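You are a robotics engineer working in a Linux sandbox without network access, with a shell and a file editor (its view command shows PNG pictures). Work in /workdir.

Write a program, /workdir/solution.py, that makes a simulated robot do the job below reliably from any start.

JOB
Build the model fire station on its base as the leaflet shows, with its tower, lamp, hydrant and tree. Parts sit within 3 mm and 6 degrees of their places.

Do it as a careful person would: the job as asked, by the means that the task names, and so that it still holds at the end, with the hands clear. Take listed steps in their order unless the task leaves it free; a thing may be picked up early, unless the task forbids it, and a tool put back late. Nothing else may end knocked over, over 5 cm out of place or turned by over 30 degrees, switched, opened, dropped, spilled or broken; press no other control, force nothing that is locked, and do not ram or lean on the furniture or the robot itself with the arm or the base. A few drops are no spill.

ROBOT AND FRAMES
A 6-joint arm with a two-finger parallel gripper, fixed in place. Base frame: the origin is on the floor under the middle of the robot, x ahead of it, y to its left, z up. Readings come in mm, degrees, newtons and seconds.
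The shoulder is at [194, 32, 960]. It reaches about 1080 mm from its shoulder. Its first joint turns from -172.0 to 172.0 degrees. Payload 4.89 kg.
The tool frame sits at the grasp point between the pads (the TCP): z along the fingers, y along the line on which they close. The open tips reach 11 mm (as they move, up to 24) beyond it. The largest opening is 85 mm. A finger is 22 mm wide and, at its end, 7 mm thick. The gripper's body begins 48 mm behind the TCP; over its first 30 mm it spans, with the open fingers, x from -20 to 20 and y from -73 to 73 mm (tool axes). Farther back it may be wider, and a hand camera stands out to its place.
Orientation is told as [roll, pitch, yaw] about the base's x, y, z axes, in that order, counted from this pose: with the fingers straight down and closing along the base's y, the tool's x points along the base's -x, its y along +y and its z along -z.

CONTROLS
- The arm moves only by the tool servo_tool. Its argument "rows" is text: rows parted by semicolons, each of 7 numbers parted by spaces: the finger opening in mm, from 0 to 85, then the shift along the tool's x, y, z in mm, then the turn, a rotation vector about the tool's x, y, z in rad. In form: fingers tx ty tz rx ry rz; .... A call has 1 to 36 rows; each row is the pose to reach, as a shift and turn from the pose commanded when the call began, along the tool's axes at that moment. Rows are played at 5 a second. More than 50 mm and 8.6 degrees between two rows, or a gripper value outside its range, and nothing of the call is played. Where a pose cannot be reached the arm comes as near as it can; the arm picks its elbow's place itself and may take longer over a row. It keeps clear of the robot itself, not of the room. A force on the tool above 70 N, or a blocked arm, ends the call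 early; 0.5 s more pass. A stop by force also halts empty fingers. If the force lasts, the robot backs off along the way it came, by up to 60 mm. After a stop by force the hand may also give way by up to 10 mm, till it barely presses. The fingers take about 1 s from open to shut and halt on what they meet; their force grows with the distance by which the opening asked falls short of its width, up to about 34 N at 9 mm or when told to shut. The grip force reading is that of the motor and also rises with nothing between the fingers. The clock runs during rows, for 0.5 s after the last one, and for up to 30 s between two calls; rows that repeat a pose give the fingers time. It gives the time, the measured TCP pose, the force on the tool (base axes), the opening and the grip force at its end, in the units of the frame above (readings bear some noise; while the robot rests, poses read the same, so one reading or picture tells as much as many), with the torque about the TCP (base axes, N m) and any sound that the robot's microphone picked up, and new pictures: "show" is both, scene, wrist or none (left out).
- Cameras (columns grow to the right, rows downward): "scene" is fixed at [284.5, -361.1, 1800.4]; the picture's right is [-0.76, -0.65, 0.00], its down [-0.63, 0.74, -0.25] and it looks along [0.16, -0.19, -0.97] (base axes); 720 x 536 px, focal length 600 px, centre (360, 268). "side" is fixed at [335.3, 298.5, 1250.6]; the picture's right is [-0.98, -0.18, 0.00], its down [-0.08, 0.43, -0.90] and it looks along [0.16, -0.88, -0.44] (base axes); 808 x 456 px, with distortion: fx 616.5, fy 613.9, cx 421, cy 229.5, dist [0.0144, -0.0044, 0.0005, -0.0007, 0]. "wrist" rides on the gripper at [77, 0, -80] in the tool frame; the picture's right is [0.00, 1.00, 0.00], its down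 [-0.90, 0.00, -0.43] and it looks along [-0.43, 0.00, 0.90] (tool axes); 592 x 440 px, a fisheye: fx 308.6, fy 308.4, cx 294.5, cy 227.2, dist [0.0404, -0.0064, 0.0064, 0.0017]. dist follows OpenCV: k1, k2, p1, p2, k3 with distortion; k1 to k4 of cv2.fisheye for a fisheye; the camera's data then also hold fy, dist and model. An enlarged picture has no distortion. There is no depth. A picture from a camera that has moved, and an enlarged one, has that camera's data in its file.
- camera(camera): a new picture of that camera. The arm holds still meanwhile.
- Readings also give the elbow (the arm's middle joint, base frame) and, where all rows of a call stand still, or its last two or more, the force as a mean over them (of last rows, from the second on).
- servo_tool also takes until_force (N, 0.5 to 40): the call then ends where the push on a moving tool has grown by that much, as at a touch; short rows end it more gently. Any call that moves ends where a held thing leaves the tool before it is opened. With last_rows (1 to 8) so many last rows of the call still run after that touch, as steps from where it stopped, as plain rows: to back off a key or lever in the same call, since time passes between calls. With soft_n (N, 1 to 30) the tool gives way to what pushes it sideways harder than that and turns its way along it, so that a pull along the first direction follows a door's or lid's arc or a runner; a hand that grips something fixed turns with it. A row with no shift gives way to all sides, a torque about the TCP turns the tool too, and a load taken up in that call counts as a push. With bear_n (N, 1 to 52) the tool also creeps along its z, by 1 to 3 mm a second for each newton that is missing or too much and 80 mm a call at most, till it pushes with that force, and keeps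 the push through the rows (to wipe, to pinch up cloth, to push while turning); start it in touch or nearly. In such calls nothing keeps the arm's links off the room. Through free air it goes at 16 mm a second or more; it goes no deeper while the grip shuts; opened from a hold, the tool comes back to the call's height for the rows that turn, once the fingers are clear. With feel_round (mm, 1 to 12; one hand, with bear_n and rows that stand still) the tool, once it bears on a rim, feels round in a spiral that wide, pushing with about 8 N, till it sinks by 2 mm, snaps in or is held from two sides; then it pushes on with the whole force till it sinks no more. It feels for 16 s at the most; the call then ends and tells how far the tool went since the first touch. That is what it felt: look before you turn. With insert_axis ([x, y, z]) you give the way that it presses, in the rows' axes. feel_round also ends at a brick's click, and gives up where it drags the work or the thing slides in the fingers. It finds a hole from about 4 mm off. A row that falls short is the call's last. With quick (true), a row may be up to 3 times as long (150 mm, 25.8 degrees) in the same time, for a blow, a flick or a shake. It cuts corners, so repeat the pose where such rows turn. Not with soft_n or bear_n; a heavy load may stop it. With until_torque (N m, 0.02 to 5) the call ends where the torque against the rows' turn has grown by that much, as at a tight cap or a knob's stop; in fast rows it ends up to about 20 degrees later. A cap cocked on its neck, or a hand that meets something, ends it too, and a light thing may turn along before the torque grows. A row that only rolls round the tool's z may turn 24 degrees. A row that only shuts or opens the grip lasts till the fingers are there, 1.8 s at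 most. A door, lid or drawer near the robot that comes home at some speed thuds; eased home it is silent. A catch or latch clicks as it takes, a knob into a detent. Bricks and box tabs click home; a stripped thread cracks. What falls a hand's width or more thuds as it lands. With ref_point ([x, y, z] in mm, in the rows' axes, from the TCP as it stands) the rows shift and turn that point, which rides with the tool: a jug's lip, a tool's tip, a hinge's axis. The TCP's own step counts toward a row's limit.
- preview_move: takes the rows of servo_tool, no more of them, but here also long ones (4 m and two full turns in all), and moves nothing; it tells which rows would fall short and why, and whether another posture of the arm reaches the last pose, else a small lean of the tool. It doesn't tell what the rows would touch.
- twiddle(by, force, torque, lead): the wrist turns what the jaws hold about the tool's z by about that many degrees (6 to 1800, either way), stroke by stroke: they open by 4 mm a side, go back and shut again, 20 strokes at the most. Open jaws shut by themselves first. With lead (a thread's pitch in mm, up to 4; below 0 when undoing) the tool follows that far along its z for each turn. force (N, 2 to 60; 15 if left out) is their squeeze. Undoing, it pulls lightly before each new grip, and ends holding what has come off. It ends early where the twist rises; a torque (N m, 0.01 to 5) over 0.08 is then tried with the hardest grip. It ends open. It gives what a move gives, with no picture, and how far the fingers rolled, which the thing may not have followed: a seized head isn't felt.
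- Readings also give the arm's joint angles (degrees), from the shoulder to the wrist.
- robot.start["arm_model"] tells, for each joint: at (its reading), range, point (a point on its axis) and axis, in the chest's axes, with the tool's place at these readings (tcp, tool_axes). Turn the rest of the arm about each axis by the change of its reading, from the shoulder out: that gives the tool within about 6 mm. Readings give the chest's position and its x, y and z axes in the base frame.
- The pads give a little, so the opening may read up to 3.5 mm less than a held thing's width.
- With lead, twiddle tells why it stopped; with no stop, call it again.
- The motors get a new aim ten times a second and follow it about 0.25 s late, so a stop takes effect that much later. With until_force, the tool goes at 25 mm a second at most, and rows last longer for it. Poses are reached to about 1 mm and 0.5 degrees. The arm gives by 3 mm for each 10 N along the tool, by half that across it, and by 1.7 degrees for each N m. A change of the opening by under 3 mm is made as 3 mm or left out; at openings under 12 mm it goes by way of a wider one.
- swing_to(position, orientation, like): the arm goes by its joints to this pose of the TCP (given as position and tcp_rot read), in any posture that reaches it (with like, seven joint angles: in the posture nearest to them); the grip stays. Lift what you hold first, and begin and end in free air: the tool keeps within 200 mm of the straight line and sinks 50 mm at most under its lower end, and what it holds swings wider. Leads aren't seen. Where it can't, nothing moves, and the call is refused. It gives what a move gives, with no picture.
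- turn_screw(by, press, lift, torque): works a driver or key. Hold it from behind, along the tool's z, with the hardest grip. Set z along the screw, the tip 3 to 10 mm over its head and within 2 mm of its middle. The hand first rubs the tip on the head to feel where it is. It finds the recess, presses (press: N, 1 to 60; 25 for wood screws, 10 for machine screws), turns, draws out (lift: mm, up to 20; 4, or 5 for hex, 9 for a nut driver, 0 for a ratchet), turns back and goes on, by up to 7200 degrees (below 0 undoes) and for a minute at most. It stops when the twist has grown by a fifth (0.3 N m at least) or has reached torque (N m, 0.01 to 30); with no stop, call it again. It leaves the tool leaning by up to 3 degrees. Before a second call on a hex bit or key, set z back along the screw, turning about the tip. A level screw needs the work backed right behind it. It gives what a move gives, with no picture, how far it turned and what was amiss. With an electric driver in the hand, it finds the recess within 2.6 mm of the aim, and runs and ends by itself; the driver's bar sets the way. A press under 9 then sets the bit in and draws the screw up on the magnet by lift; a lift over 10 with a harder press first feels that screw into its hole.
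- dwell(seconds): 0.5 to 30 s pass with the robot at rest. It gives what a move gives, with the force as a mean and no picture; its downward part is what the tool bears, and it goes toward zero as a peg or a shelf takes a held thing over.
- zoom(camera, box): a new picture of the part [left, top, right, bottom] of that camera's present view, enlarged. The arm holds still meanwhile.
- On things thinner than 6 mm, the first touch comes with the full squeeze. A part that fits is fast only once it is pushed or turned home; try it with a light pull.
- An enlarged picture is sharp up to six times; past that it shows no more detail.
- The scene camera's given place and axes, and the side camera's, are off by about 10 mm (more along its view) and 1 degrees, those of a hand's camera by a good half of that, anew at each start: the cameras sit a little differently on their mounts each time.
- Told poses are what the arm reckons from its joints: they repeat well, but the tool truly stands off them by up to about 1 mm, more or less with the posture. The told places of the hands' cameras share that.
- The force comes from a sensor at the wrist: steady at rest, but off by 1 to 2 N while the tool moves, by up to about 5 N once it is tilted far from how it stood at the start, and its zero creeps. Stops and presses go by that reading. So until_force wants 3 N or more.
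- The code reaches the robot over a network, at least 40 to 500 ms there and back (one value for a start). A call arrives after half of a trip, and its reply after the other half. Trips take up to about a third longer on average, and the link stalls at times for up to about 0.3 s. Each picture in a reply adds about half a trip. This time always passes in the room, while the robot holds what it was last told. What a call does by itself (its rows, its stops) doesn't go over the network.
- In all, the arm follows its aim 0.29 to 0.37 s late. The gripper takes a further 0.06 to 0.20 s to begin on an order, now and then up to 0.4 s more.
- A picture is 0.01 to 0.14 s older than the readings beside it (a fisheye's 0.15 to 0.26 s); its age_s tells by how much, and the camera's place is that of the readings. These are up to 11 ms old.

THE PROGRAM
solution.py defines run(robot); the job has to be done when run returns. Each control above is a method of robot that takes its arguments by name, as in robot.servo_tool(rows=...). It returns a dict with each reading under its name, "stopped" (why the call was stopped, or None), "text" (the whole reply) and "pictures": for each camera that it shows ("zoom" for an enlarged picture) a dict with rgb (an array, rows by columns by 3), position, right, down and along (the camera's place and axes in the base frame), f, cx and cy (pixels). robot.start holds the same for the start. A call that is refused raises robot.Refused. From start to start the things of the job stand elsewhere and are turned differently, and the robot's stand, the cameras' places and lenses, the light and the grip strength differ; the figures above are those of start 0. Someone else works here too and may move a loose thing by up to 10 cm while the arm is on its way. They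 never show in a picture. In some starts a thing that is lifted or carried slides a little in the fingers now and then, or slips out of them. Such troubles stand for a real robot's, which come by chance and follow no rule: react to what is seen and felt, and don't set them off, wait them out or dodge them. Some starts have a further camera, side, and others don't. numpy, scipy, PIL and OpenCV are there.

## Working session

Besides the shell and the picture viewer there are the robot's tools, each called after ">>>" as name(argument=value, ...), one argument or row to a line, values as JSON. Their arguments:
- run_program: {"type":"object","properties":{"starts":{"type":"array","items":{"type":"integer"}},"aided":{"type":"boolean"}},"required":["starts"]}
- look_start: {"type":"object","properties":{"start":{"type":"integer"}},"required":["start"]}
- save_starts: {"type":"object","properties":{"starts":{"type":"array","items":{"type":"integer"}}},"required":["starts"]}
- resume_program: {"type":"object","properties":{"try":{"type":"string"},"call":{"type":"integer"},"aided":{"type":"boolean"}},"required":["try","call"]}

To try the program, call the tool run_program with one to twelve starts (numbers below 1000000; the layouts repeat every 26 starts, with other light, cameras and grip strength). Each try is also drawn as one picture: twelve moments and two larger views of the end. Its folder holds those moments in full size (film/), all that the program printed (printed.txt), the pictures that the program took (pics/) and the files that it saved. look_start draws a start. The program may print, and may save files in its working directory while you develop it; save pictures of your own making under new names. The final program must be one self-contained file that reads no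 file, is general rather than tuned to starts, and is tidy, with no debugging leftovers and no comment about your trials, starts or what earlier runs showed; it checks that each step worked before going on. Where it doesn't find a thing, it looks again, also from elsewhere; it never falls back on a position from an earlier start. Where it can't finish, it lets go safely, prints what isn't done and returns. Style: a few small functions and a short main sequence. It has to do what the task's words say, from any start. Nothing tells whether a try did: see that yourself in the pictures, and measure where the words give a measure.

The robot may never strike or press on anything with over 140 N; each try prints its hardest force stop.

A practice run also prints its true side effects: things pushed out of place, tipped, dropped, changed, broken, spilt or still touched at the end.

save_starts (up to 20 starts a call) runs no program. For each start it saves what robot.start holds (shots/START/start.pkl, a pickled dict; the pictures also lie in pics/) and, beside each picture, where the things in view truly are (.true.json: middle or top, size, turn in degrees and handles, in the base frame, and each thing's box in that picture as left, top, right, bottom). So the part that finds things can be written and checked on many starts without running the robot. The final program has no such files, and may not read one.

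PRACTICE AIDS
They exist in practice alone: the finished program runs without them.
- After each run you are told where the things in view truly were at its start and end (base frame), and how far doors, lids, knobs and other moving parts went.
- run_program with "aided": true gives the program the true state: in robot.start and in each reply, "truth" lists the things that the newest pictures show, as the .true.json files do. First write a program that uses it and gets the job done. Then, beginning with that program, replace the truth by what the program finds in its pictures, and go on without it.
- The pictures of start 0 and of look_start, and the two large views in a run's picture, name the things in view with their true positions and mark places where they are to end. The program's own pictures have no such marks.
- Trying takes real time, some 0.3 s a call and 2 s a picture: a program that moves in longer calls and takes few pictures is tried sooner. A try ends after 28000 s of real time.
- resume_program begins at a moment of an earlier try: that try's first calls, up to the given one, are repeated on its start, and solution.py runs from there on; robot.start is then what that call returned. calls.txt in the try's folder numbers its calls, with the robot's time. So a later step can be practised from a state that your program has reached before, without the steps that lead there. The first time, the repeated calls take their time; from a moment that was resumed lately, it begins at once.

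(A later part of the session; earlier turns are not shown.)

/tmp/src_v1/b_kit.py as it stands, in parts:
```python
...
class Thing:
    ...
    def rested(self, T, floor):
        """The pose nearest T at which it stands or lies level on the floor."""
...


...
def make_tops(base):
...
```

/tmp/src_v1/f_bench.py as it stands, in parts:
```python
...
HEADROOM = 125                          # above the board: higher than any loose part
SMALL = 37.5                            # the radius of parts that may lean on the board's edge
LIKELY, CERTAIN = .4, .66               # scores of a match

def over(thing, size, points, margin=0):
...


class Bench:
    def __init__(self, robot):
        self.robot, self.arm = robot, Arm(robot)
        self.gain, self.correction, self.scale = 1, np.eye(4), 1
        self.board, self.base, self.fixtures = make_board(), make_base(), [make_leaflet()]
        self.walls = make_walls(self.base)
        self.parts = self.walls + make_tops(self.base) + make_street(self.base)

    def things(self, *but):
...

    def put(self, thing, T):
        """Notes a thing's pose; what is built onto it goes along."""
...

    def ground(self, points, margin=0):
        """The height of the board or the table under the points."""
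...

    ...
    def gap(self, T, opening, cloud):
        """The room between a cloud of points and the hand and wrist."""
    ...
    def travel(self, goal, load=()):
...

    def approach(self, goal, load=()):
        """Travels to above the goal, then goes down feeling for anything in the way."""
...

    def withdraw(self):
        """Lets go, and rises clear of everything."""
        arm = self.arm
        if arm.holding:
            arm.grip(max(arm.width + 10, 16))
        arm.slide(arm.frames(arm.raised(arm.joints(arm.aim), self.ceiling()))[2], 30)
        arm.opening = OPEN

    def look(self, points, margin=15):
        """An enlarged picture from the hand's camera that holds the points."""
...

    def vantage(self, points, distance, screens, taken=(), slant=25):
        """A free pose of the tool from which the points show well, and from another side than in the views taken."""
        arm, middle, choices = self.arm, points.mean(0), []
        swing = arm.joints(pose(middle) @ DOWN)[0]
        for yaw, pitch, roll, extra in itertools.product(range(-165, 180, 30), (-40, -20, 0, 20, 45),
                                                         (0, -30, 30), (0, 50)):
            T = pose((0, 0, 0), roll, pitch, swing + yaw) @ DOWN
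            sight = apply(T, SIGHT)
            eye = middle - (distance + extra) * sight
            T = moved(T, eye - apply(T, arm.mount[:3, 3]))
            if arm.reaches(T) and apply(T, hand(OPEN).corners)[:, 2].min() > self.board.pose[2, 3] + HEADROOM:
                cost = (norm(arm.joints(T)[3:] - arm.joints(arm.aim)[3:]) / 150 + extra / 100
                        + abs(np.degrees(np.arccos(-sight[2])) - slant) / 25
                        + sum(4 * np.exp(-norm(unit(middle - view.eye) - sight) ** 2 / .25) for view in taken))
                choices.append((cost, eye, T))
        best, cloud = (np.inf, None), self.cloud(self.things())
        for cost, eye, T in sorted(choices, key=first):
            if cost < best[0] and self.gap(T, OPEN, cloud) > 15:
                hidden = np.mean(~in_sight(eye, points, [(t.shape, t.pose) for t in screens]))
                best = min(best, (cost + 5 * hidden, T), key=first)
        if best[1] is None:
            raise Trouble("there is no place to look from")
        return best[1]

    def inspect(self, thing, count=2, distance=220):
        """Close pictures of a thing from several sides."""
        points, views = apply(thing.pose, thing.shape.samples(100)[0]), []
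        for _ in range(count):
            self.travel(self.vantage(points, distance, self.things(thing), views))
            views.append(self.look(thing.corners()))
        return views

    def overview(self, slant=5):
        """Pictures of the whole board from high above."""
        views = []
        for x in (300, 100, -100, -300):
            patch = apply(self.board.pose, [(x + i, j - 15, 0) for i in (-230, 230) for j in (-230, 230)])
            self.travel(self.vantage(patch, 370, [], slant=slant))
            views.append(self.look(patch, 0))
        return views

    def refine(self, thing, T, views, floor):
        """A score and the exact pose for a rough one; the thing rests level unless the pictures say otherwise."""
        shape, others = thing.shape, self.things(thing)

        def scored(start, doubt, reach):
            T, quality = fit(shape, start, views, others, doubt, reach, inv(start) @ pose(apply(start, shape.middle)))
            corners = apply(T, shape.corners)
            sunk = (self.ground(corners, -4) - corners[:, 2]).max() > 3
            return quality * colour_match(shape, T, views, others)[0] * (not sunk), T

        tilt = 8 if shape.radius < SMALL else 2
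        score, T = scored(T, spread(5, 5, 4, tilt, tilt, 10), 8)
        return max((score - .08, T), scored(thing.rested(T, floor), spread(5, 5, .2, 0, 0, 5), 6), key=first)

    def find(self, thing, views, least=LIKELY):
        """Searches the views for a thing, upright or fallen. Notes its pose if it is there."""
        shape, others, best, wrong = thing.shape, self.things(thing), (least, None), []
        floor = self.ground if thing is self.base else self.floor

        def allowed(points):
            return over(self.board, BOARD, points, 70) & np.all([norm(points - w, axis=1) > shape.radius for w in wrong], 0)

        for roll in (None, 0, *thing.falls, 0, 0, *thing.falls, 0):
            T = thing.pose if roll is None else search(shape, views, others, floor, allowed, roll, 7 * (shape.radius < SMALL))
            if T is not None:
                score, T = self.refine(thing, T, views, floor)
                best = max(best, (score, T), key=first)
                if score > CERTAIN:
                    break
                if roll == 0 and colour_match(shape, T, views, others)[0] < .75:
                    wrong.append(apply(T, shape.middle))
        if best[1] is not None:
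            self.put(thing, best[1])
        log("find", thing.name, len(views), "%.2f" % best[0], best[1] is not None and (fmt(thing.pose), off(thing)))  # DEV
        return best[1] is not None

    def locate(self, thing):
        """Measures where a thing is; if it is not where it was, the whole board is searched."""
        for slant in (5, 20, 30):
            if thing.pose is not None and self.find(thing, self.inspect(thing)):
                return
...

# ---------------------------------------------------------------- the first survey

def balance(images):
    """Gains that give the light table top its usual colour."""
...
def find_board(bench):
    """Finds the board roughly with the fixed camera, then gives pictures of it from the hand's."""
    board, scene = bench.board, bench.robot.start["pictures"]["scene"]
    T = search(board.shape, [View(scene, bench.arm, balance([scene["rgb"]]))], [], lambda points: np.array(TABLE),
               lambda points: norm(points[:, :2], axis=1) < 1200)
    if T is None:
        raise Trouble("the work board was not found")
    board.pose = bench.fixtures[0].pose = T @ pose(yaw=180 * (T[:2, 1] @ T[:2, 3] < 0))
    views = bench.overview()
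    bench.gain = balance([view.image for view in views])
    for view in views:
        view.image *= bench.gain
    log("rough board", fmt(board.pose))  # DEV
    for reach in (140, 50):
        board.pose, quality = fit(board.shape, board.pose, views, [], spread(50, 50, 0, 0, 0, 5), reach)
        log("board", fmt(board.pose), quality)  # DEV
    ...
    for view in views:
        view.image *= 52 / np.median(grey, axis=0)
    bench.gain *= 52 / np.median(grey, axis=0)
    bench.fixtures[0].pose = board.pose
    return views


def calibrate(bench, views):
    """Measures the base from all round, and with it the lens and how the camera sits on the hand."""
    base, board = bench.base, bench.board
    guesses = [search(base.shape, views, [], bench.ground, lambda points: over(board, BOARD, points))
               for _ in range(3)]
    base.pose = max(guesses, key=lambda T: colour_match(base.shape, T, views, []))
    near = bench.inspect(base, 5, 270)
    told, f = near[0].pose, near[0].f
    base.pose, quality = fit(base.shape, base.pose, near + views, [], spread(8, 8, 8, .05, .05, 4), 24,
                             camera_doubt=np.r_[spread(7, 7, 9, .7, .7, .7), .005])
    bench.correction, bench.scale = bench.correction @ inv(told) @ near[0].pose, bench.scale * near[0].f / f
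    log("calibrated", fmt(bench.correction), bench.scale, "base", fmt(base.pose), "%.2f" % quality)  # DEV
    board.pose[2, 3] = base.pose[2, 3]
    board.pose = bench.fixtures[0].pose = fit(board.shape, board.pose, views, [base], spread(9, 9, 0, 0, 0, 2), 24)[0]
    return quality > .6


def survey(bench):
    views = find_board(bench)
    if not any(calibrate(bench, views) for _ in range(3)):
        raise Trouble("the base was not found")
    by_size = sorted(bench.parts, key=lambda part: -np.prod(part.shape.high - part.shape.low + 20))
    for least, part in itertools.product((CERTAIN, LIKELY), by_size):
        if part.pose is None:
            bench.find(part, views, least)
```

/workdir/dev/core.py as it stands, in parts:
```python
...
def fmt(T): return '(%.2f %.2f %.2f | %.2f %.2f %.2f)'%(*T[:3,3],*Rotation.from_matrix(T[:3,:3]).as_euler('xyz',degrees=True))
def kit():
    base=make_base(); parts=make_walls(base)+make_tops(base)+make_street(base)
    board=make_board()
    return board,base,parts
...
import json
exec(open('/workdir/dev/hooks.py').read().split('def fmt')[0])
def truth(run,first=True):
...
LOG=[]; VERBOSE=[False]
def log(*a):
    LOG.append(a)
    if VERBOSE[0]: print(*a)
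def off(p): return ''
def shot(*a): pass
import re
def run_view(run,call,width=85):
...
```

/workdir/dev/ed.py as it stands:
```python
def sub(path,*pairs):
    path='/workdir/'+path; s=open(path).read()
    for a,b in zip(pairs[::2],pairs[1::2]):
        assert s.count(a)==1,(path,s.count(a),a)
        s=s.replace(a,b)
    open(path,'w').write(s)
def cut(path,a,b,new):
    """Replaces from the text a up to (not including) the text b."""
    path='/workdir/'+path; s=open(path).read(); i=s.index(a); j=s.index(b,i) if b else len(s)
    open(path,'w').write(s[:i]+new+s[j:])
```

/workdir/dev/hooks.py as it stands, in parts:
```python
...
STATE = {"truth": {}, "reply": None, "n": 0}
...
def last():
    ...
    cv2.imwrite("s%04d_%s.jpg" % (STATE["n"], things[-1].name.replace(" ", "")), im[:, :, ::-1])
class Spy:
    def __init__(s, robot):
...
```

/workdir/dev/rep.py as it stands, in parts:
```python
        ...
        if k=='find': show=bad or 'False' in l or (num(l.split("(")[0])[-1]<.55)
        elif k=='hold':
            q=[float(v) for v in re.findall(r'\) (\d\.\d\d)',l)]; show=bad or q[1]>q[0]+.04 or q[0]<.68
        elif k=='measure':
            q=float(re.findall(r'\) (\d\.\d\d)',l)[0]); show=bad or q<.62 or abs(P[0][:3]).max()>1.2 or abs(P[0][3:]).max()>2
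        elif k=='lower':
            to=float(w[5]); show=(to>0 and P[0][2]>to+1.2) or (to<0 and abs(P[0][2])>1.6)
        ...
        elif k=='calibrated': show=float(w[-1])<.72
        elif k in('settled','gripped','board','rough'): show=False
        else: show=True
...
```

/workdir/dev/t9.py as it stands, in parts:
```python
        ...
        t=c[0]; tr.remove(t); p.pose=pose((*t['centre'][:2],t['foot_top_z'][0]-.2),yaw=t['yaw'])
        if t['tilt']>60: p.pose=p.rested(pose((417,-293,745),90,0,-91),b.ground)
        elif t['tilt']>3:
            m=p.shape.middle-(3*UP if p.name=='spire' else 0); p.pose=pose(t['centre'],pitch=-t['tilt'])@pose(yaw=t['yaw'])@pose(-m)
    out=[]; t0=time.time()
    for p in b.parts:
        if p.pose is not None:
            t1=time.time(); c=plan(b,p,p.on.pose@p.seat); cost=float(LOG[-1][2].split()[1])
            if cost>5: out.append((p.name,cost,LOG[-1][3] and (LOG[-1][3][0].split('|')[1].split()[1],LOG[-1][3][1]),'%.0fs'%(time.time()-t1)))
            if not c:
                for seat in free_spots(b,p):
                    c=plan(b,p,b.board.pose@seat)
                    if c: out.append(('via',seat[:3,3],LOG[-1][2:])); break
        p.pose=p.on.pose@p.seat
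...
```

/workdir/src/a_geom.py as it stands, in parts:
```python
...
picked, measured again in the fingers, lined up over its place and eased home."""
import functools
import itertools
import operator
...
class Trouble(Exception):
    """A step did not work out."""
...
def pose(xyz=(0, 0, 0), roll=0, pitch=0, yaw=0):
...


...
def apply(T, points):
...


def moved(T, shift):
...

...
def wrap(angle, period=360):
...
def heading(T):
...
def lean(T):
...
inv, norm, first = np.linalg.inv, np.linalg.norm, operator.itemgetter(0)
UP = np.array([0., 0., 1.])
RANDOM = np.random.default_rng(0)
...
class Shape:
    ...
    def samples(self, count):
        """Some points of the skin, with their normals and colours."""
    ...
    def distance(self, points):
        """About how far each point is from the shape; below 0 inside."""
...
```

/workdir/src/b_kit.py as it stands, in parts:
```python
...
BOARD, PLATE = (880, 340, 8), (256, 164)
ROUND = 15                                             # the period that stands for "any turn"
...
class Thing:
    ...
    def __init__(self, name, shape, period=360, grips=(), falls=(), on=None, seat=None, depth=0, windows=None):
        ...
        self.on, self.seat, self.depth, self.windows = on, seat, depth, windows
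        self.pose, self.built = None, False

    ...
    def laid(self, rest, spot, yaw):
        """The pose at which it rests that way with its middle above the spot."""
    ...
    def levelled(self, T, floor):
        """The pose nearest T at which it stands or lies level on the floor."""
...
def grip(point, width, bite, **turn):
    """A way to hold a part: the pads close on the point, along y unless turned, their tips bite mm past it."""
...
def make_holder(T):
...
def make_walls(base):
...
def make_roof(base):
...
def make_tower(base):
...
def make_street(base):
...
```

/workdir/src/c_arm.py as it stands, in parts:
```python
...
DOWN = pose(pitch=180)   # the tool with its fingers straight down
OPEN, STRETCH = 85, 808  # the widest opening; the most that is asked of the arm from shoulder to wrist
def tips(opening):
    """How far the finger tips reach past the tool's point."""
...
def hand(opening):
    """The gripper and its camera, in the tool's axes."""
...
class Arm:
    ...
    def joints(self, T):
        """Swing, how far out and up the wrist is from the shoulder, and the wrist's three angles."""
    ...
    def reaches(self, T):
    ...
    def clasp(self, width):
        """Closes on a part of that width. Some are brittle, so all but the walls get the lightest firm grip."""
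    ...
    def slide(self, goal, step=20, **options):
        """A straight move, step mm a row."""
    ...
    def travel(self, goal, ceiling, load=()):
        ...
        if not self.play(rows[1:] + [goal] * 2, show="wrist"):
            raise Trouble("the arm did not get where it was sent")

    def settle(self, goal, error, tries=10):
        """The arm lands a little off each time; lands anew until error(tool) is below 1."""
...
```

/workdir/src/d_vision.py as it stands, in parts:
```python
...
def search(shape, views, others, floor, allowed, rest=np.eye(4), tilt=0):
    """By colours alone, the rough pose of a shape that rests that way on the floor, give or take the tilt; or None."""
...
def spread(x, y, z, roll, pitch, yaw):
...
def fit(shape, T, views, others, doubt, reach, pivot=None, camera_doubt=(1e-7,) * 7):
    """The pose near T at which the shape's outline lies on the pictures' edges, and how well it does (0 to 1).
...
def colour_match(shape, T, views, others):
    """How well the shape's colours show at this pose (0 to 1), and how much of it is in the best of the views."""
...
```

```bash
cd /workdir/dev; python3 - <<'E'
from ed import *
sub('src/f_bench.py',
'LIKELY, CERTAIN = .4, .66               # scores of a match','FAINT, LIKELY, CERTAIN = .1, .4, .66    # scores of a match',
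'self.parts = self.walls + make_tops(self.base) + make_street(self.base)','self.parts = [*self.walls, make_roof(self.base), *make_tower(self.base), *make_street(self.base)]',
'''        """Lets go, and rises clear of everything."""
        arm = self.arm
        if arm.holding:
            arm.grip(max(arm.width + 10, 16))
        arm.slide(''','''        """Sets down what is still held, and rises clear of everything."""
        arm = self.arm
        if arm.holding:
            arm.slide(moved(arm.aim, -250 * UP), 2, until_force=5)
            arm.grip(arm.width + 10)
        arm.slide(''',
'def vantage(self, points, distance, screens, taken=(), slant=25):','def vantage(self, points, normals, distance, screens=(), taken=(), slant=25):',
'''                        + abs(np.degrees(np.arccos(-sight[2])) - slant) / 25
''','''                        + abs(np.degrees(np.arccos(-sight[2])) - slant) / 25 - 4 * abs(normals @ sight).mean()
''',
'''        points, views = apply(thing.pose, thing.shape.samples(100)[0]), []
        for _ in range(count):
            self.travel(self.vantage(points, distance, self.things(thing), views))''',
'''        (points, normals, _), T, views = thing.shape.samples(100), thing.pose, []
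        for _ in range(count):
            self.travel(self.vantage(apply(T, points), normals @ T[:3, :3].T, distance, self.things(thing), views))''',
'self.travel(self.vantage(patch, 370, [], slant=slant))','self.travel(self.vantage(patch, UP, 370, slant=slant))')
cut('src/f_bench.py','    def refine(','\n\n# ---------------------------------------------------------------- the first survey','''    def refine(self, thing, T, views, floor):
        """A score and the exact pose for a rough one; the thing rests level unless the pictures say otherwise."""
        shape, others = thing.shape, self.things(thing)

        def scored(start, doubt, reach):
            self.put(thing, start)
            T, quality = fit(shape, start, views, others, doubt, reach)
            corners = apply(T, shape.corners)
            sunk = (self.ground(corners, -4) - corners[:, 2]).max() > 3
            return quality * colour_match(shape, T, views, others)[0] * (not sunk), T

        tilt = 1 if thing is self.base else 8
        score, T = scored(T, spread(5, 5, 4, tilt, tilt, 10), 8)
        return max((score - .08, T), scored(thing.levelled(T, floor), spread(5, 5, .2, 0, 0, 5), 6), key=first)

    def guesses(self, thing, views, floor, wrong):
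        """Rough poses: where the thing was, where it belongs, then level or leaning anywhere but at the wrong spots."""
        def allowed(points):
            far = [norm(points - spot, axis=1) > thing.shape.radius for spot in wrong]
            return over(self.board, BOARD, points, 90) & np.all(far, axis=0)

        others = [t for t in self.things(thing) if not (t.built and thing is self.base)]
        yield thing.pose
        if thing.on and thing.on.pose is not None:
            yield thing.on.pose @ thing.seat
        for tilt, masked in ((0, others), (7, others), (7, others[1:]), (20, others), (30, others[1:])):
            for rest in thing.rests[:3]:
                yield search(thing.shape, views, masked, floor, allowed, rest, tilt)

    def find(self, thing, views, least=LIKELY):
        """Searches the views for a thing, upright or fallen. Notes its pose if it is there."""
        best, wrong, floor = (least, thing.pose), [], self.ground if thing is self.base else self.floor
        for T in self.guesses(thing, views, floor, wrong):
            if T is not None:
                score, T = self.refine(thing, T, views, floor)
                best = max(best, (score - .04 * (best[0] > least), T), key=first)
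                if score > CERTAIN:
                    break
                if colour_match(thing.shape, T, views, self.things(thing))[0] < .4:
                    wrong.append(apply(T, thing.shape.middle))
        self.put(thing, best[1])
        if best[0] > least and thing.windows:
            self.find_top(thing, views)
        log("find", thing.name, len(views), "%.2f" % best[0], best[0] > least and (fmt(thing.pose), off(thing)))  # DEV
        return best[0] > least

    def find_top(self, wall, views):
        """A wall's outline is the same both ways up; its windows tell which end is the top."""
        flipped = wall.pose @ pose(2 * wall.shape.middle, roll=180)
        plain, other = (colour_match(wall.windows, T, views, self.things())[0] for T in (wall.pose, flipped))
        log("top", wall.name, "%.2f %.2f" % (plain, other))  # DEV
        if plain > max(.4, other + .2):
            wall.pose = flipped

    def locate(self, thing):
        """Measures a thing from close by."""
        views = [] if thing.pose is None else self.inspect(thing, 2 if lean(thing.pose) < 10 else 3)
        keep(self, thing, views)  # DEV
        if not views or not self.find(thing, views):
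            raise Trouble(f"the {thing.name} is not where it was")

    def take_stock(self, views):
        """Finds all loose parts in the views; those that are surely there are settled first."""
        loose = sorted((part for part in self.parts if not part.built), key=lambda part: -len(part.shape.skin))
        keep(self, None, views)  # DEV
        for part in loose:
            if part.pose is not None:
                match, shown = colour_match(part.shape, part.pose, views, self.things(part))
                part.pose = None if match < .5 < shown else part.pose
        for least, part in itertools.product((CERTAIN, LIKELY), loose):
            if part.pose is None:
                self.find(part, views, least)
''')
sub('src/f_bench.py','key=lambda part: -len(part.shape.skin))','key=lambda part: -np.prod(part.shape.high + 10))',
'SMALL = 37.5                            # the radius of parts that may lean on the board\'s edge\n','',
'''    board, scene = bench.board, bench.robot.start["pictures"]["scene"]
''','''    board, scene, bench.gain = bench.board, bench.robot.start["pictures"]["scene"], 1
''',
'''    bench.fixtures[0].pose = board.pose
    return views''','''    bench.fixtures[0].pose = board.pose
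    log("gain", bench.gain)  # DEV
    return views''')
cut('src/f_bench.py','def calibrate(',None,'''def calibrate(bench, views):
    """Measures the base from all round, and with it the lens and how the camera sits on the hand."""
    base, board = bench.base, bench.board
    guesses = [search(base.shape, views, [], bench.ground, lambda points: over(board, BOARD, points))
               for _ in range(3)]
    if guesses[0] is None:
        return False
    base.pose = max(guesses, key=lambda T: colour_match(base.shape, T, views, []))
    near = bench.inspect(base, 5, 270)
    told, f = near[0].pose, near[0].f
    base.pose, quality = fit(base.shape, base.pose, near + views, [], spread(8, 8, 8, .05, .05, 4), 24,
                             camera_doubt=np.r_[spread(7, 7, 9, .7, .7, .7), .005])
    worst = min(fit(base.shape, base.pose, [view], [], spread(0, 0, 0, 0, 0, 0), 1)[1] for view in near)
    log("calibrated", fmt(inv(told) @ near[0].pose), near[0].f / f, "base", fmt(base.pose), "%.2f %.2f" % (worst, quality))  # DEV
    if quality < .68 or worst < .55:
        return False
    bench.correction, bench.scale, board.pose[2, 3] = inv(told) @ near[0].pose, near[0].f / f, base.pose[2, 3]
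    board.pose = bench.fixtures[0].pose = fit(board.shape, board.pose, views, [base], spread(9, 9, 0, 0, 0, 2), 24)[0]
    log("board", fmt(board.pose), off(board))  # DEV
    return True


def survey(bench):
    for _ in range(4):
        views = find_board(bench)
        if calibrate(bench, views):
            bench.take_stock(views)
            bench.fixtures += [make_holder(wall.pose) for wall in bench.walls if wall.pose is not None]
            return
    raise Trouble("the base was not found")
''')

open('/workdir/src/g_work.py','w').write('''

# ---------------------------------------------------------------- choosing a grasp

TILTS = [quarter + angle for quarter in (0, 90, 180, 270) for angle in (0, 12, 22, 30, 38, 45, 52, 60, 68, 78)]
PAD_SPOTS = (0, 4), (5, 5.5), (-5, 5.5), (7.5, 3.5), (-7.5, 3.5)   # off a pad's middle line, and back from its tip


class Grasp:
    """hold is the tool's pose in the part's axes, loose the opening at which the part is let go."""

    def __init__(self, frame, width, tilt, aside, past, cost):
        self.hold = frame @ pose(pitch=tilt) @ DOWN @ pose((aside, 0, past - tips(width)))
        self.width, self.loose, self.cost = width, min(width + 10, OPEN), cost
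        self.openings = sorted({min(width + extra, OPEN) for extra in (24, 13, 8)}, reverse=True)


@functools.lru_cache(None)
def grasps(part):
    """All grasps at which the hand is clear of the part itself; those with the pads' ends or corners cost more."""
    every = [Grasp(frame, width, tilt, aside, past, min(rank, 1) + (past != bite) + abs(aside) / 4)
             for rank, (frame, width, bite) in enumerate(part.grips)
             for tilt in TILTS for aside, past in ((0, bite), *PAD_SPOTS)]
    points = np.vstack([part.shape.samples(300)[0], part.shape.corners])
    return [g for g in every if hand(g.width + 10).distance(apply(inv(g.hold), points)).min() > 1.2]


def backed(T, rise):
    """The tool's pose that much higher, along a way that keeps the gap between the fingers in its plane."""
    way = UP - T[2, 1] * T[:3, 1]
    return moved(T, rise * way / way[2])


def slant(tools):
    """The cost of the tool's lean at each of these poses."""
    angle = np.degrees(np.arccos(np.clip(-tools[:, 2, 2], -1, 1)))
    return np.where(angle < 70, angle / 20 + (angle / 50) ** 4 + 4 * abs(tools[:, 2, 1]), np.inf)


def tightness(bench, cloud, T, grasp, opening):
    """How tight it is for the hand to come down to T."""
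    corners, least = apply(T, np.vstack([hand(opening).corners, hand(grasp.width).corners])), 5
    if (corners[:, 2] - bench.ground(corners, 2)).min() < .7:
        return np.inf
    for rise in (0, 20, 45, 75):
        least = min(least, bench.gap(backed(T, rise), opening, cloud)) if bench.arm.reaches(backed(T, rise / 2)) else 0
        if least < 1.2:
            return np.inf
    return 5 - least + abs(bench.arm.joints(T)[5]) / 400


def easiest(bench, cloud, poses, grasp, openings, limit):
    """Of the part's poses, the one that suits the grasp best: its cost, the pose and the opening to come down with."""
    best = np.inf, None, None
    for cost, T in sorted(zip(slant(poses @ grasp.hold), poses), key=first):
        for rank, opening in enumerate(openings):
            if cost + 1.5 * rank < min(limit, best[0] - .25):
                total = cost + 1.5 * rank + tightness(bench, cloud, T @ grasp.hold, grasp, opening)
                best = min(best, (total, T, opening), key=first)
    return best


def plan(bench, part, goals, variety):
    """The best grasp that suits the part both where it is and at one of the goals, these two poses as turned to suit
    it, and the opening to come down with; or None. With variety, a lesser grasp may be taken for a change."""
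    cloud, best = bench.cloud(bench.things(part)), (np.inf, None)
    starts, goals = part.pose @ part.turns, np.vstack([goal @ part.turns for goal in goals])
    choices = [(grasp.cost + RANDOM.uniform(0, variety), slant(starts @ grasp.hold).min(),
                slant(goals @ grasp.hold).min(), grasp) for grasp in grasps(part)]
    for cost, here, there, grasp in sorted(choices, key=lambda choice: sum(choice[:3])):
        if cost + here + there < best[0] - .25:
            here, start, opening = easiest(bench, cloud, starts, grasp, grasp.openings, best[0] - cost - there)
            if cost + here + there < best[0]:
                there, goal, _ = easiest(bench, cloud, goals, grasp, [grasp.loose], best[0] - cost - here)
                best = min(best, (cost + here + there, (copy.copy(grasp), start, goal, opening)), key=first)
    log("plan", part.name, "cost %.1f" % best[0], best[1] and (fmt(best[1][0].hold), best[1][3], fmt(best[1][2])))  # DEV
    return best[1]


def free_spots(bench, part):
    """Points on the board with much room round them."""
    points = apply(bench.board.pose, list(itertools.product(range(-390, 391, 30), range(-120, 121, 30), [0])))
    room = bench.cloud(bench.things(part)).query(points + 8 * UP)[0].clip(0, 110)
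    merit = room - abs(norm((points - bench.arm.shoulder)[:, :2], axis=1) - 650) / 8
    return [points[k] for k in np.argsort(-merit) if room[k] > part.shape.high[0] + 15][:20:4]


def plan_stop(bench, part, variety):
    """A plan to set the part down on a free spot, as nearly upright as can be."""
    spots = free_spots(bench, part)
    for rest, rise in itertools.product(part.rests if spots else [], (0, 6) if part.shape.radius < 15 else (0,)):
        chosen = plan(bench, part, [part.laid(rest, spot + rise * UP, yaw) for spot in spots for yaw in (0, 90)], variety)
        if chosen:
            return chosen


# ---------------------------------------------------------------- picking and placing

def measure(bench, thing, doubt):
    """Corrects a thing's pose by one more picture, from where the hand is."""
    view = bench.look(thing.corners())
    T, quality = fit(thing.shape, thing.pose, [view], bench.things(thing), doubt, 3)
    log("measure", thing.name, fmt(inv(thing.pose) @ T), "%.2f" % quality, off(thing))  # DEV
    shot(view, [thing], bench)  # DEV
    if quality < .5:
        raise Trouble(f"the {thing.name} is not where it was")
    bench.put(thing, T)


def measure_hold(bench, part, grasp):
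    """Looks at the part in the fingers: it sits as it did, or it has slid, or it has swung between the pads too."""
    arm = bench.arm
    if not arm.holding:
        raise Trouble("it slipped out of the fingers")
    part.pose, pads = arm.tool @ inv(grasp.hold), arm.tool @ pose((0, 0, tips(grasp.width) - 8))
    views, fits = [bench.look(part.corners(), 20)], []
    for rank, (shift, swing, reach) in enumerate(((.2, .2, 1), (7, .3, 16), (7, 6, 16))):
        T, quality = fit(part.shape, part.pose, views, [], spread(shift, .3, shift, .3, swing, .3), reach, pads)
        fits.append((quality - .04 * rank, T))
    log("hold", arm.width, *("%s %.2f" % (fmt(inv(pads) @ T @ inv(part.pose) @ pads), q) for q, T in fits), off(part))  # DEV
    part.pose = max(fits, key=first)[1]
    shot(views[0], [part], bench)  # DEV
    grasp.hold = inv(part.pose) @ arm.tool


def pick(bench, part, grasp, opening):
    arm, T = bench.arm, part.pose @ grasp.hold
    arm.opening, rise = opening, part.corners()[:, 2].max() + 12 - apply(T, hand(opening).corners)[:, 2].min()
    bench.approach(backed(T, rise))
    measure(bench, part, spread(1, 1, .1, .1, .1, .3))
    T = part.pose @ grasp.hold
    arm.settle(backed(T, rise), lambda tool: 8 * abs((inv(T) @ tool)[1, 3]) / (opening - grasp.width))
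    if not arm.slide(moved(arm.aim, (T - backed(T, rise))[:3, 3]), 3, until_force=6):
        raise Trouble("the fingers met something on the way down")
    if not arm.clasp(grasp.width):
        arm.grip(opening)
        raise Trouble("the fingers did not close on it")
    log("gripped", arm.width, arm.force, arm.squeeze)  # DEV
    measure(bench, part, spread(1, 1, .3, .5, .5, 1))
    grasp.hold = inv(part.pose) @ arm.tool
    arm.slide(moved(arm.aim, 20 * UP), 5)


def place(bench, part, grasp, support, seat, depth):
    """Lines the held part up over its seat on the support, eases it down that deep and lets go."""
    arm, heights = bench.arm, apply(seat, part.shape.corners)[:, 2]
    foot = part.shape.corners[heights < heights.min() + .5]

    def error(tool):
        return norm((apply(tool @ inv(grasp.hold), foot) - apply(support.pose @ seat, foot))[:, :2], axis=1).max() / .35

    def height():
        return (arm.tool @ inv(grasp.hold) - support.pose @ seat)[2, 3]

    def above(by):
        return moved(support.pose @ seat @ grasp.hold, by * UP)

    def lower(to, step, force):
        arm.slide(moved(arm.aim, (to - height()) * UP), step, until_force=force, show="wrist")
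        log("  lower", to, fmt(inv(support.pose @ seat) @ arm.tool @ inv(grasp.hold)), arm.force, arm.width, last())  # DEV
        return height()

    part.pose = None
    bench.approach(above(depth + 24), [apply(inv(grasp.hold), part.shape.corners)])
    for _ in range(3):
        measure_hold(bench, part, grasp)
        if support is not bench.board:
            measure(bench, support, spread(1, 1, .1, .02, .02, .3))
        arm.settle(above(depth + 4), error)
        log("  settled", fmt(inv(support.pose @ seat) @ arm.tool @ inv(grasp.hold)), arm.force)  # DEV
        if depth > 12 and lower(depth - 3.5, 1, 3.5) < depth - 2:
            lower(4, 2.6, 8)
        if height() < 17 and lower(-6, .9, 5) < 2.5 and arm.holding:
            arm.grip(grasp.loose)
            part.pose = support.pose @ seat
            arm.slide(moved(arm.aim, 45 * UP), 8, show="wrist")
            return
        arm.slide(moved(arm.aim, (depth + 16 - height()) * UP), 6, show="wrist")
    raise Trouble("it does not go down onto its place")


def carry(bench, part, chosen, support, depth):
    """Does what was planned; where the part cannot be placed, it is put back."""
    grasp, part.pose, goal, opening = chosen
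    home = inv(bench.board.pose) @ part.pose
    pick(bench, part, grasp, opening)
    try:
        place(bench, part, grasp, support, inv(support.pose) @ goal, depth)
    except Trouble:
        part.pose = None
        if bench.arm.holding:
            place(bench, part, grasp, bench.board, home, 11)
        raise


def advance(bench, part, variety):
    """Takes a part to its place. If no one grasp does for that, it or a neighbour in the way goes to a free spot."""
    chosen = plan(bench, part, [part.on.pose @ part.seat], variety)
    if chosen:
        return carry(bench, part, chosen, part.on, part.depth)
    loose = [other for other in bench.parts if other.pose is not None and not other.built]
    for other in sorted(loose, key=lambda other: norm((other.pose - part.pose)[:3, 3]))[:3]:
        chosen = plan_stop(bench, other, variety)
        if chosen:
            return carry(bench, other, chosen, bench.board, 4)
    raise Trouble("there is no way to grasp it")


def in_place(part):
    """Whether a part sits well within the tolerances of its place."""
    offset = inv(part.on.pose @ part.seat) @ part.pose
    return (norm(apply(offset, part.shape.middle) - part.shape.middle) < 2.2 and lean(offset) < 4
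            and (part.period == ROUND or abs(wrap(heading(offset), part.period)) < 4))


def build(bench, part):
    """Tries until a picture shows the part in its place; after any trouble the whole board is looked over."""
    troubles, upset = 0, part.pose is None
    for _ in range(16):
        try:
            if upset:
                views, upset = bench.overview(5 if troubles % 2 else 25), False
                bench.find(bench.base, views)
                bench.locate(bench.base)
                bench.take_stock(views)
                bench.find(part, views, FAINT)
            bench.locate(part)
            if not in_place(part):
                advance(bench, part, troubles)
            if in_place(part):
                measure(bench, part, spread(1, 1, .5, .5, .5, 2))
                part.built = in_place(part)
        except Trouble as trouble:
            print(f"{part.name}: {trouble}")
            log("TROUBLE", part.name, trouble, last())  # DEV
            troubles, upset = troubles + 1, True
        bench.withdraw()
        if part.built:
            return
        if troubles > 5: break  # DEV
    raise Trouble(f"the {part.name} could not be put in")
''')
sub('src/a_geom.py','import functools\n','import copy\nimport functools\n')
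sub('dev/hooks.py','class Spy:','''def keep(bench, thing, views):
    import pickle
    if thing is None or thing.pose is None or lean(thing.pose) > 10 or STATE.get("upset"):
        V = [dict(pose=v.pose, f=v.f, centre=v.centre, tool=v.hand[1], png=cv2.imencode(".png", np.uint8(np.clip(v.image + .5, 0, 255)))[1]) for v in views]
        pickle.dump(dict(thing=thing and thing.name, views=V, board=bench.board.pose, truth=STATE.get("now"), holders=[f.pose for f in bench.fixtures[1:]],
                         poses={t.name: (t.pose, t.built) for t in [bench.base] + bench.parts}), open("k%04d.pkl" % STATE["n"], "wb"))
class Spy:''','''def log(*a):
''','''def log(*a):
    STATE["upset"] = a[0] == "TROUBLE" or (STATE.get("upset") and a[0] != "gripped")
''')
sub('dev/core.py','make_walls(base)+make_tops(base)+','make_walls(base)+[make_roof(base)]+make_tower(base)+','def shot(*a): pass','def shot(*a): pass\ndef keep(*a): pass')
sub('dev/t9.py','p.rested(','p.levelled(','c=plan(b,p,p.on.pose@p.seat);','c=plan(b,p,[p.on.pose@p.seat],0);',
'''                for seat in free_spots(b,p):
                    c=plan(b,p,b.board.pose@seat)
                    if c: out.append(('via',seat[:3,3],LOG[-1][2:])); break''','''                c=plan_stop(b,p,0); out.append(('via',LOG[-1][2:]))''',
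"(LOG[-1][3][0].split('|')[1].split()[1],LOG[-1][3][1])","LOG[-1][3][:2]",
"    out=[]; t0","    b.fixtures+=[make_holder(w.pose) for w in b.walls if w.pose is not None]\n    out=[]; t0")
E
(OMP_NUM_THREADS=1 python3 t9.py 0 1 2 3 4 5 6 7 8 9 10 11 12 > /tmp/p1.txt 2>&1 &) ; OMP_NUM_THREADS=1 timeout 550 python3 t9.py 13 14 15 16 17 18 19 20 21 22 23 24 25 > /tmp/p2.txt 2>&1; sleep 10; cat /tmp/p1.txt /tmp/p2.txt | sed "s/'//g; s/\.00//g"
```

```text
0 8s [(hydrant, 6.1, ((-7.49 0 28.54 | 180 22 180), 36), 4s)]
1 6s [(hydrant, 6.2, ((-7.49 0 28.54 | 180 22 180), 36), 3s)]
2 7s [(hydrant, 6.1, ((-7.49 0 28.54 | 180 22 180), 36), 3s)]
3 6s [(hydrant, 6.2, ((-7.49 0 28.54 | 180 22 180), 36), 2s)]
4 6s [(hydrant, 6.2, ((-7.49 0 28.54 | 180 22 180), 36), 3s)]
5 7s [(roof, 6.7, ((-0 -7.30 27.34 | 180 38 -90), 85), 0s), (hydrant, 6.1, ((-7.49 0 28.54 | 180 22 180), 36), 4s)]
6 6s [(hydrant, 6.1, ((-7.49 0 28.54 | 180 22 180), 36), 2s)]
7 6s [(hydrant, 6.1, ((-7.49 0 28.54 | 180 22 180), 36), 3s)]
8 8s [(roof, 5.6, ((-0 -4.84 24.19 | 180 38 -90), 85), 0s), (hydrant, 6.0, ((-7.49 0 28.54 | 180 22 180), 36), 4s)]
9 8s [(hydrant, 6.3, ((-7.49 0 28.54 | 180 22 180), 36), 4s)]
10 7s [(hydrant, 6.2, ((-7.49 0 28.54 | 180 22 180), 36), 3s)]
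11 6s [(hydrant, 6.2, ((-7.49 0 28.54 | 180 22 180), 36), 3s)]
12 8s [(hydrant, 6.3, ((-7.49 0 28.54 | 180 22 180), 36), 4s)]
13 8s [(hydrant, 6.2, ((-7.49 0 28.54 | 180 22 180), 36), 4s)]
14 7s [(hydrant, 6.2, ((-7.49 0 28.54 | 180 22 180), 36), 3s)]
15 6s [(hydrant, 6.1, ((-7.49 0 28.54 | 180 22 180), 36), 3s)]
16 5s [(hydrant, inf, None, 0s), (via, (cost 9.3, ((-18.53 0 21.54 | 180 38 180), 36, (469 -557 753.80 | 0 0 -75))))]
17 4s [(hydrant, 6.3, ((-7.49 0 28.54 | 180 22 180), 36), 1s)]
18 8s [(hydrant, 6.3, ((-7.49 0 28.54 | 180 22 180), 36), 4s)]
19 8s [(roof, 5.6, ((-11.92 0 33.26 | 180 38 180), 52), 0s), (hydrant, 6.2, ((-7.49 0 28.54 | 180 22 180), 36), 4s)]
20 8s [(hydrant, 6.1, ((-7.49 0 28.54 | 180 22 180), 36), 4s)]
21 8s [(hydrant, 6.3, ((7.49 0 28.54 | 180 -22 180), 36), 4s)]
22 7s [(roof, 13.3, ((-0 -3.43 32.04 | -180 45 -90), 85), 0s), (spire, 5.2, ((-0.03 0 26.08 | 180 22 180), 64), 0s), (hydrant, 6.1, ((-7.49 0 28.54 | 180 22 180), 36), 3s)]
23 7s [(hydrant, 6.2, ((-7.49 0 28.54 | 180 22 180), 36), 3s)]
24 7s [(hydrant, 6.1, ((-7.49 0 28.54 | 180 22 180), 36), 3s)]
25 6s [(hydrant, 6.1, ((-7.49 0 28.54 | 180 22 180), 36), 2s)]
```

```bash
cd /workdir/dev; python3 - <<'E'
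from ed import *
cut('src/f_bench.py','    def locate(','\n\n# ---------------------------------------------------------------- the first survey','''    def locate(self, thing):
        """Measures a thing from close by."""
        if thing.pose is None:
            raise Trouble(f"the {thing.name} was not found")
        views = self.inspect(thing, 2 if lean(thing.pose) < 10 else 3)
        keep(self, thing, views)  # DEV
        if not self.find(thing, views):
            thing.pose = thing.pose if thing.built else None
            raise Trouble(f"the {thing.name} is not where it was")

    def take_stock(self, views):
        """Checks that each part is where it was, and searches for the others; the surest are settled first."""
        keep(self, None, views)  # DEV
        for part in self.things(self.base, *self.fixtures):
            match, shown = colour_match(part.shape, part.pose, views, self.things(part))
            log("stock", part.name, "%.2f %.2f" % (match, shown))  # DEV
            if shown > .5 and match < (.25 if part.built else .5):
                part.pose = None
            part.built &= part.pose is not None and part.on.built
        by_size = sorted(self.parts, key=lambda part: -np.prod(part.shape.high + 10))
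        for least, part in itertools.product((CERTAIN, LIKELY, FAINT), by_size):
            if part.pose is None:
                self.find(part, views, least)
''')
sub('src/b_kit.py','self.pose, self.built = None, False','self.pose, self.built, self.tries = None, on is None, 0')
cut('src/g_work.py','def advance(','def in_place','''def advance(bench, part):
    """Takes a part to its place. If no one grasp does for that, it or a neighbour in the way goes to a free spot."""
    chosen = plan(bench, part, [part.on.pose @ part.seat])
    if chosen:
        return carry(bench, part, chosen, part.on, part.depth)
    loose = [other for other in bench.things() if not other.built]
    for other in sorted(loose, key=lambda other: norm((other.pose - part.pose)[:3, 3]))[:3]:
        chosen = plan_stop(bench, other)
        if chosen:
            return carry(bench, other, chosen, bench.board, 4)
    raise Trouble(f"there is no way to grasp the {part.name}")


''')
cut('src/g_work.py','def build(',None,'''def put_in(bench, part):
    """Works on a part until a picture shows it in its place."""
    for _ in range(5):
        bench.locate(part)
        if not in_place(part):
            advance(bench, part)
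        if in_place(part):
            measure(bench, part, spread(1, 1, .5, .5, .5, 2))
            part.built = in_place(part)
        bench.withdraw()
        if part.built:
            return
    raise Trouble(f"the {part.name} does not stay in its place")
''')
sub('src/g_work.py','def plan(bench, part, goals, variety):','def plan(bench, part, goals):',
'With variety, a lesser grasp may be taken for a change.','The more tries a part has had, the more the choice varies.',
'RANDOM.uniform(0, variety)','RANDOM.uniform(0, part.tries)','def plan_stop(bench, part, variety):','def plan_stop(bench, part):',
'for yaw in (0, 90)], variety)','for yaw in (0, 90)])',
'''    home = inv(bench.board.pose) @ part.pose
''','''    home, part.tries = inv(bench.board.pose) @ part.pose, part.tries + 1
''',
'Trouble("it slipped out','Trouble(f"the {part.name} slipped out',
'Trouble("the fingers did not close on it")','Trouble(f"the fingers did not close on the {part.name}")',
'Trouble("the fingers met something on the way down")','Trouble(f"the fingers met something on the way down to the {part.name}")',
'Trouble("it does not go down','Trouble(f"the {part.name} does not go down')
sub('src/c_arm.py','raise Trouble("the arm did not get where it was sent")','raise Trouble("the arm was stopped on its way, or lost what it held")')
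open('/workdir/src/y_main.py','w').write('''

# ---------------------------------------------------------------- the job

def build(bench):
    """Works through the leaflet. After any trouble, and at the end, the whole board is looked over."""
    for turn in range(20):
        if turn > STATE["rounds"]: break  # DEV
        try:
            if turn:
                views = bench.overview(5 if turn % 2 else 25)
                bench.find(bench.base, views)
                bench.locate(bench.base)
                bench.take_stock(views)
            missing = [part for part in bench.parts if not part.built]
            if not missing:
                return
            for part in missing:
                put_in(bench, part)
        except Trouble as trouble:
            print("Looking again:", trouble)
            log("TROUBLE", trouble, last())  # DEV
            bench.withdraw()


def run(robot):
    robot = Spy(robot)  # DEV
    bench = Bench(robot)
    STATE["bench"] = bench  # DEV
    try:
        survey(bench)
        build(bench)
    except (Trouble, robot.Refused) as trouble:
        print("Stopped:", trouble)
        if bench.arm.holding:
            bench.withdraw()
    print("Not done:", ", ".join(part.name for part in bench.parts if not part.built) or "nothing")
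''')
sub('dev/hooks.py','"n": 0}','"n": 0, "rounds": 7}')
cut('dev/rep.py',"        elif k=='hold':","        elif k=='measure':",'''        elif k=='hold':
            q=[float(v) for v in re.findall(r'\\) (-?\\d\\.\\d\\d)',l)]; show=bad or max(q[1:])>q[0] or q[0]<.68
        elif k=='top': show=float(w[-2])>float(w[-1])-.2 and float(w[-2])>.1
        elif k=='stock': show=float(w[-2])<.5
''')
sub('dev/rep.py',"'board','rough')","'board','rough','gain')")
E
cd ..; ./mk.sh
```

```text
1248 solution.py
```

>>> run_program(
  starts=[19,104,53,9],
  aided=true,
)

```text
start 19: the program ran to its end; ended at 931 s after 402 calls; force stops 0; side effects: none; picture: runs/023_start19/film.png
truly, at the start (base frame, mm): diorama base middle [491.0, -577.0, 803.0], turned -90.0 degrees; long brick wall middle [563.0, -332.0, 790.0], turned -90.0 degrees; short brick wall middle [488.0, -377.0, 790.0], turned -90.0 degrees; short brick wall middle [488.0, -277.0, 790.0], turned -90.0 degrees; red bay door middle [411.0, -377.0, 774.0], turned -90.0 degrees; red bay door middle [411.0, -277.0, 774.0], turned -90.0 degrees; name wall middle [338.0, -512.0, 764.0], turned -90.0 degrees; station roof middle [505.0, -926.0, 761.0], turned 85.0 degrees; hose tower middle [376.0, -917.0, 803.0], turned 14.0 degrees; belfry middle [394.0, -795.0, 767.0], turned 126.0 degrees; green spire middle [257.0, -770.0, 764.0], turned 133.0 degrees; street lamp middle [312.0, -293.0, 782.0], turned -10.0 degrees; hydrant middle [384.0, -543.0, 757.0], turned -33.0 degrees; model tree middle [460.0, -768.0, 783.0], turned -3.0 degrees
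truly, at the end (base frame, mm): diorama base middle [491.0, -577.0, 803.0], turned -90.0 degrees; long brick wall middle [553.0, -542.0, 810.0], turned -90.0 degrees; short brick wall middle [514.0, -472.0, 810.0], turned 0.0 degrees; short brick wall middle [515.0, -612.0, 810.0], turned 0.0 degrees; red bay door middle [477.0, -507.0, 794.0], turned -90.0 degrees; red bay door middle [477.0, -577.0, 794.0], turned -90.0 degrees; name wall middle [476.0, -542.0, 836.0], turned -90.0 degrees; station roof middle [515.0, -542.0, 865.0], turned 90.0 degrees; hose tower middle [534.0, -669.0, 823.0], turned 90.0 degrees; belfry middle [534.0, -669.0, 891.0], turned -180.0 degrees; green spire middle [534.0, -669.0, 920.0], turned -180.0 degrees; street lamp middle [431.0, -465.0, 802.0], turned 74.0 degrees; hydrant middle [429.0, -621.0, 777.0], turned -66.0 degrees; model tree middle [447.0, -673.0, 803.0], turned -85.0 degrees; black work board middle [433.0, -577.0, 749.0], turned -90.0 degrees; leaflet middle [765.0, -559.0, 873.0], turned -99.0 degrees
Looking again: the arm was stopped on its way, or lost what it held
Not done: nothing

start 104: the program ran to its end; ended at 911 s after 376 calls; force stops 0; side effects: none; picture: runs/023_start104/film.png
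truly, at the start (base frame, mm): diorama base middle [594.0, -489.0, 803.0], turned -89.0 degrees; long brick wall middle [662.0, -243.0, 790.0], turned -89.0 degrees; short brick wall middle [588.0, -289.0, 790.0], turned -89.0 degrees; short brick wall middle [586.0, -189.0, 790.0], turned -89.0 degrees; red bay door middle [511.0, -290.0, 774.0], turned -89.0 degrees; red bay door middle [509.0, -190.0, 774.0], turned -89.0 degrees; name wall middle [440.0, -426.0, 764.0], turned -89.0 degrees; station roof middle [636.0, -822.0, 761.0], turned 70.0 degrees; hose tower middle [402.0, -732.0, 803.0], turned -106.0 degrees; belfry middle [443.0, -856.0, 767.0], turned -34.0 degrees; green spire middle [354.0, -599.0, 763.0], turned -113.0 degrees; street lamp middle [367.0, -315.0, 782.0], turned 110.0 degrees; hydrant middle [370.0, -513.0, 757.0], turned -38.0 degrees; model tree middle [528.0, -830.0, 783.0], turned -94.0 degrees
truly, at the end (base frame, mm): diorama base middle [594.0, -489.0, 803.0], turned -89.0 degrees; long brick wall middle [655.0, -453.0, 810.0], turned -89.0 degrees; short brick wall middle [618.0, -524.0, 810.0], turned 1.0 degrees; short brick wall middle [615.0, -384.0, 810.0], turned 1.0 degrees; red bay door middle [578.0, -419.0, 794.0], turned -89.0 degrees; red bay door middle [579.0, -489.0, 794.0], turned -89.0 degrees; name wall middle [578.0, -454.0, 836.0], turned -89.0 degrees; station roof middle [616.0, -453.0, 865.0], turned -89.0 degrees; hose tower middle [637.0, -580.0, 823.0], turned -89.0 degrees; belfry middle [637.0, -580.0, 891.0], turned -89.0 degrees; green spire middle [637.0, -581.0, 920.0], turned -179.0 degrees; street lamp middle [532.0, -378.0, 802.0], turned 73.0 degrees; hydrant middle [532.0, -534.0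, 777.0], turned 25.0 degrees; model tree middle [551.0, -585.0, 803.0], turned 31.0 degrees; black work board middle [536.0, -490.0, 749.0], turned -89.0 degrees; leaflet middle [864.0, -509.0, 873.0], turned -84.0 degrees
Not done: nothing

start 53: the program ran to its end; ended at 1787 s after 617 calls; force stops 0; side effects: none; picture: runs/023_start53/film.png
truly, at the start (base frame, mm): diorama base middle [547.0, -497.0, 803.0], turned -90.0 degrees; long brick wall middle [619.0, -252.0, 790.0], turned -90.0 degrees; short brick wall middle [544.0, -297.0, 790.0], turned -90.0 degrees; short brick wall middle [544.0, -197.0, 790.0], turned -90.0 degrees; red bay door middle [467.0, -297.0, 774.0], turned -90.0 degrees; red bay door middle [467.0, -197.0, 774.0], turned -90.0 degrees; name wall middle [394.0, -432.0, 764.0], turned -90.0 degrees; station roof middle [644.0, -822.0, 761.0], turned 118.0 degrees; hose tower middle [328.0, -530.0, 803.0], turned -176.0 degrees; belfry middle [342.0, -825.0, 767.0], turned -22.0 degrees; green spire middle [454.0, -688.0, 765.0], turned -132.0 degrees; street lamp middle [364.0, -277.0, 782.0], turned 146.0 degrees; hydrant middle [306.0, -596.0, 749.0], turned 58.0 degrees; model tree middle [364.0, -643.0, 783.0], turned 55.0 degrees
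truly, at the end (base frame, mm): diorama base middle [583.0, -539.0, 803.0], turned -89.0 degrees; long brick wall middle [644.0, -502.0, 810.0], turned -89.0 degrees; short brick wall middle [604.0, -434.0, 810.0], turned 1.0 degrees; short brick wall middle [607.0, -573.0, 810.0], turned 1.0 degrees; red bay door middle [566.0, -469.0, 794.0], turned -89.0 degrees; red bay door middle [568.0, -539.0, 794.0], turned -89.0 degrees; name wall middle [567.0, -504.0, 836.0], turned -89.0 degrees; station roof middle [606.0, -503.0, 865.0], turned 91.0 degrees; hose tower middle [627.0, -629.0, 823.0], turned -179.0 degrees; belfry middle [627.0, -629.0, 891.0], turned 1.0 degrees; green spire middle [627.0, -629.0, 920.0], turned -89.0 degrees; street lamp middle [520.0, -428.0, 802.0], turned 110.0 degrees; hydrant middle [522.0, -584.0, 777.0], turned 40.0 degrees; model tree middle [541.0, -636.0, 803.0], turned 83.0 degrees; leaflet middle [796.0, -455.0, 873.0], turned -92.0 degrees; black work board middle [489.0, -497.0, 749.0], turned -90.0 degrees
Looking again: the name wall does not go down onto its place
Looking again: the arm was stopped on its way, or lost what it held
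solution.py:1029: UserWarning: Gimbal lock detected. Setting third angle to zero since it is not possible to uniquely determine all angles.
  chosen = plan(bench, part, [part.laid(rest, spot + rise * UP, yaw) for spot in spots for yaw in (0, 90)])
solution.py:857: UserWarning: Gimbal lock detected. Setting third angle to zero since it is not possible to uniquely determine all angles.
  if not self.find(thing, views):
Looking again: the fingers met something on the way down to the hydrant
Looking again: the fingers met something on the way down to the hydrant
Not done: nothing

start 9: the program ran to its end; ended at 924 s after 371 calls; force stops 0; side effects: none; picture: runs/023_start9/film.png
truly, at the start (base frame, mm): diorama base middle [497.0, -497.0, 803.0], turned -90.0 degrees; long brick wall middle [569.0, -252.0, 790.0], turned -90.0 degrees; short brick wall middle [494.0, -297.0, 790.0], turned -90.0 degrees; short brick wall middle [494.0, -197.0, 790.0], turned -90.0 degrees; red bay door middle [417.0, -297.0, 774.0], turned -90.0 degrees; red bay door middle [417.0, -197.0, 774.0], turned -90.0 degrees; name wall middle [344.0, -432.0, 764.0], turned -90.0 degrees; station roof middle [561.0, -777.0, 761.0], turned 6.0 degrees; hose tower middle [298.0, -440.0, 803.0], turned 75.0 degrees; belfry middle [409.0, -736.0, 767.0], turned -70.0 degrees; green spire middle [278.0, -803.0, 765.0], turned -166.0 degrees; street lamp middle [320.0, -312.0, 782.0], turned 118.0 degrees; hydrant middle [394.0, -481.0, 757.0], turned 168.0 degrees; model tree middle [377.0, -677.0, 783.0], turned 124.0 degrees
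truly, at the end (base frame, mm): diorama base middle [497.0, -497.0, 803.0], turned -90.0 degrees; long brick wall middle [559.0, -462.0, 810.0], turned -90.0 degrees; short brick wall middle [521.0, -392.0, 810.0], turned 0.0 degrees; short brick wall middle [521.0, -532.0, 810.0], turned 0.0 degrees; red bay door middle [482.0, -427.0, 794.0], turned -90.0 degrees; red bay door middle [482.0, -497.0, 794.0], turned -90.0 degrees; name wall middle [482.0, -462.0, 836.0], turned 90.0 degrees; station roof middle [521.0, -462.0, 865.0], turned -90.0 degrees; hose tower middle [539.0, -589.0, 823.0], turned -180.0 degrees; belfry middle [539.0, -588.0, 891.0], turned -90.0 degrees; green spire middle [539.0, -588.0, 920.0], turned 180.0 degrees; street lamp middle [437.0, -385.0, 802.0], turned -144.0 degrees; hydrant middle [435.0, -541.0, 777.0], turned 150.0 degrees; model tree middle [453.0, -593.0, 803.0], turned 140.0 degrees; black work board middle [439.0, -497.0, 749.0], turned -90.0 degrees; leaflet middle [738.0, -487.0, 873.0], turned -88.0 degrees
Not done: nothing
```

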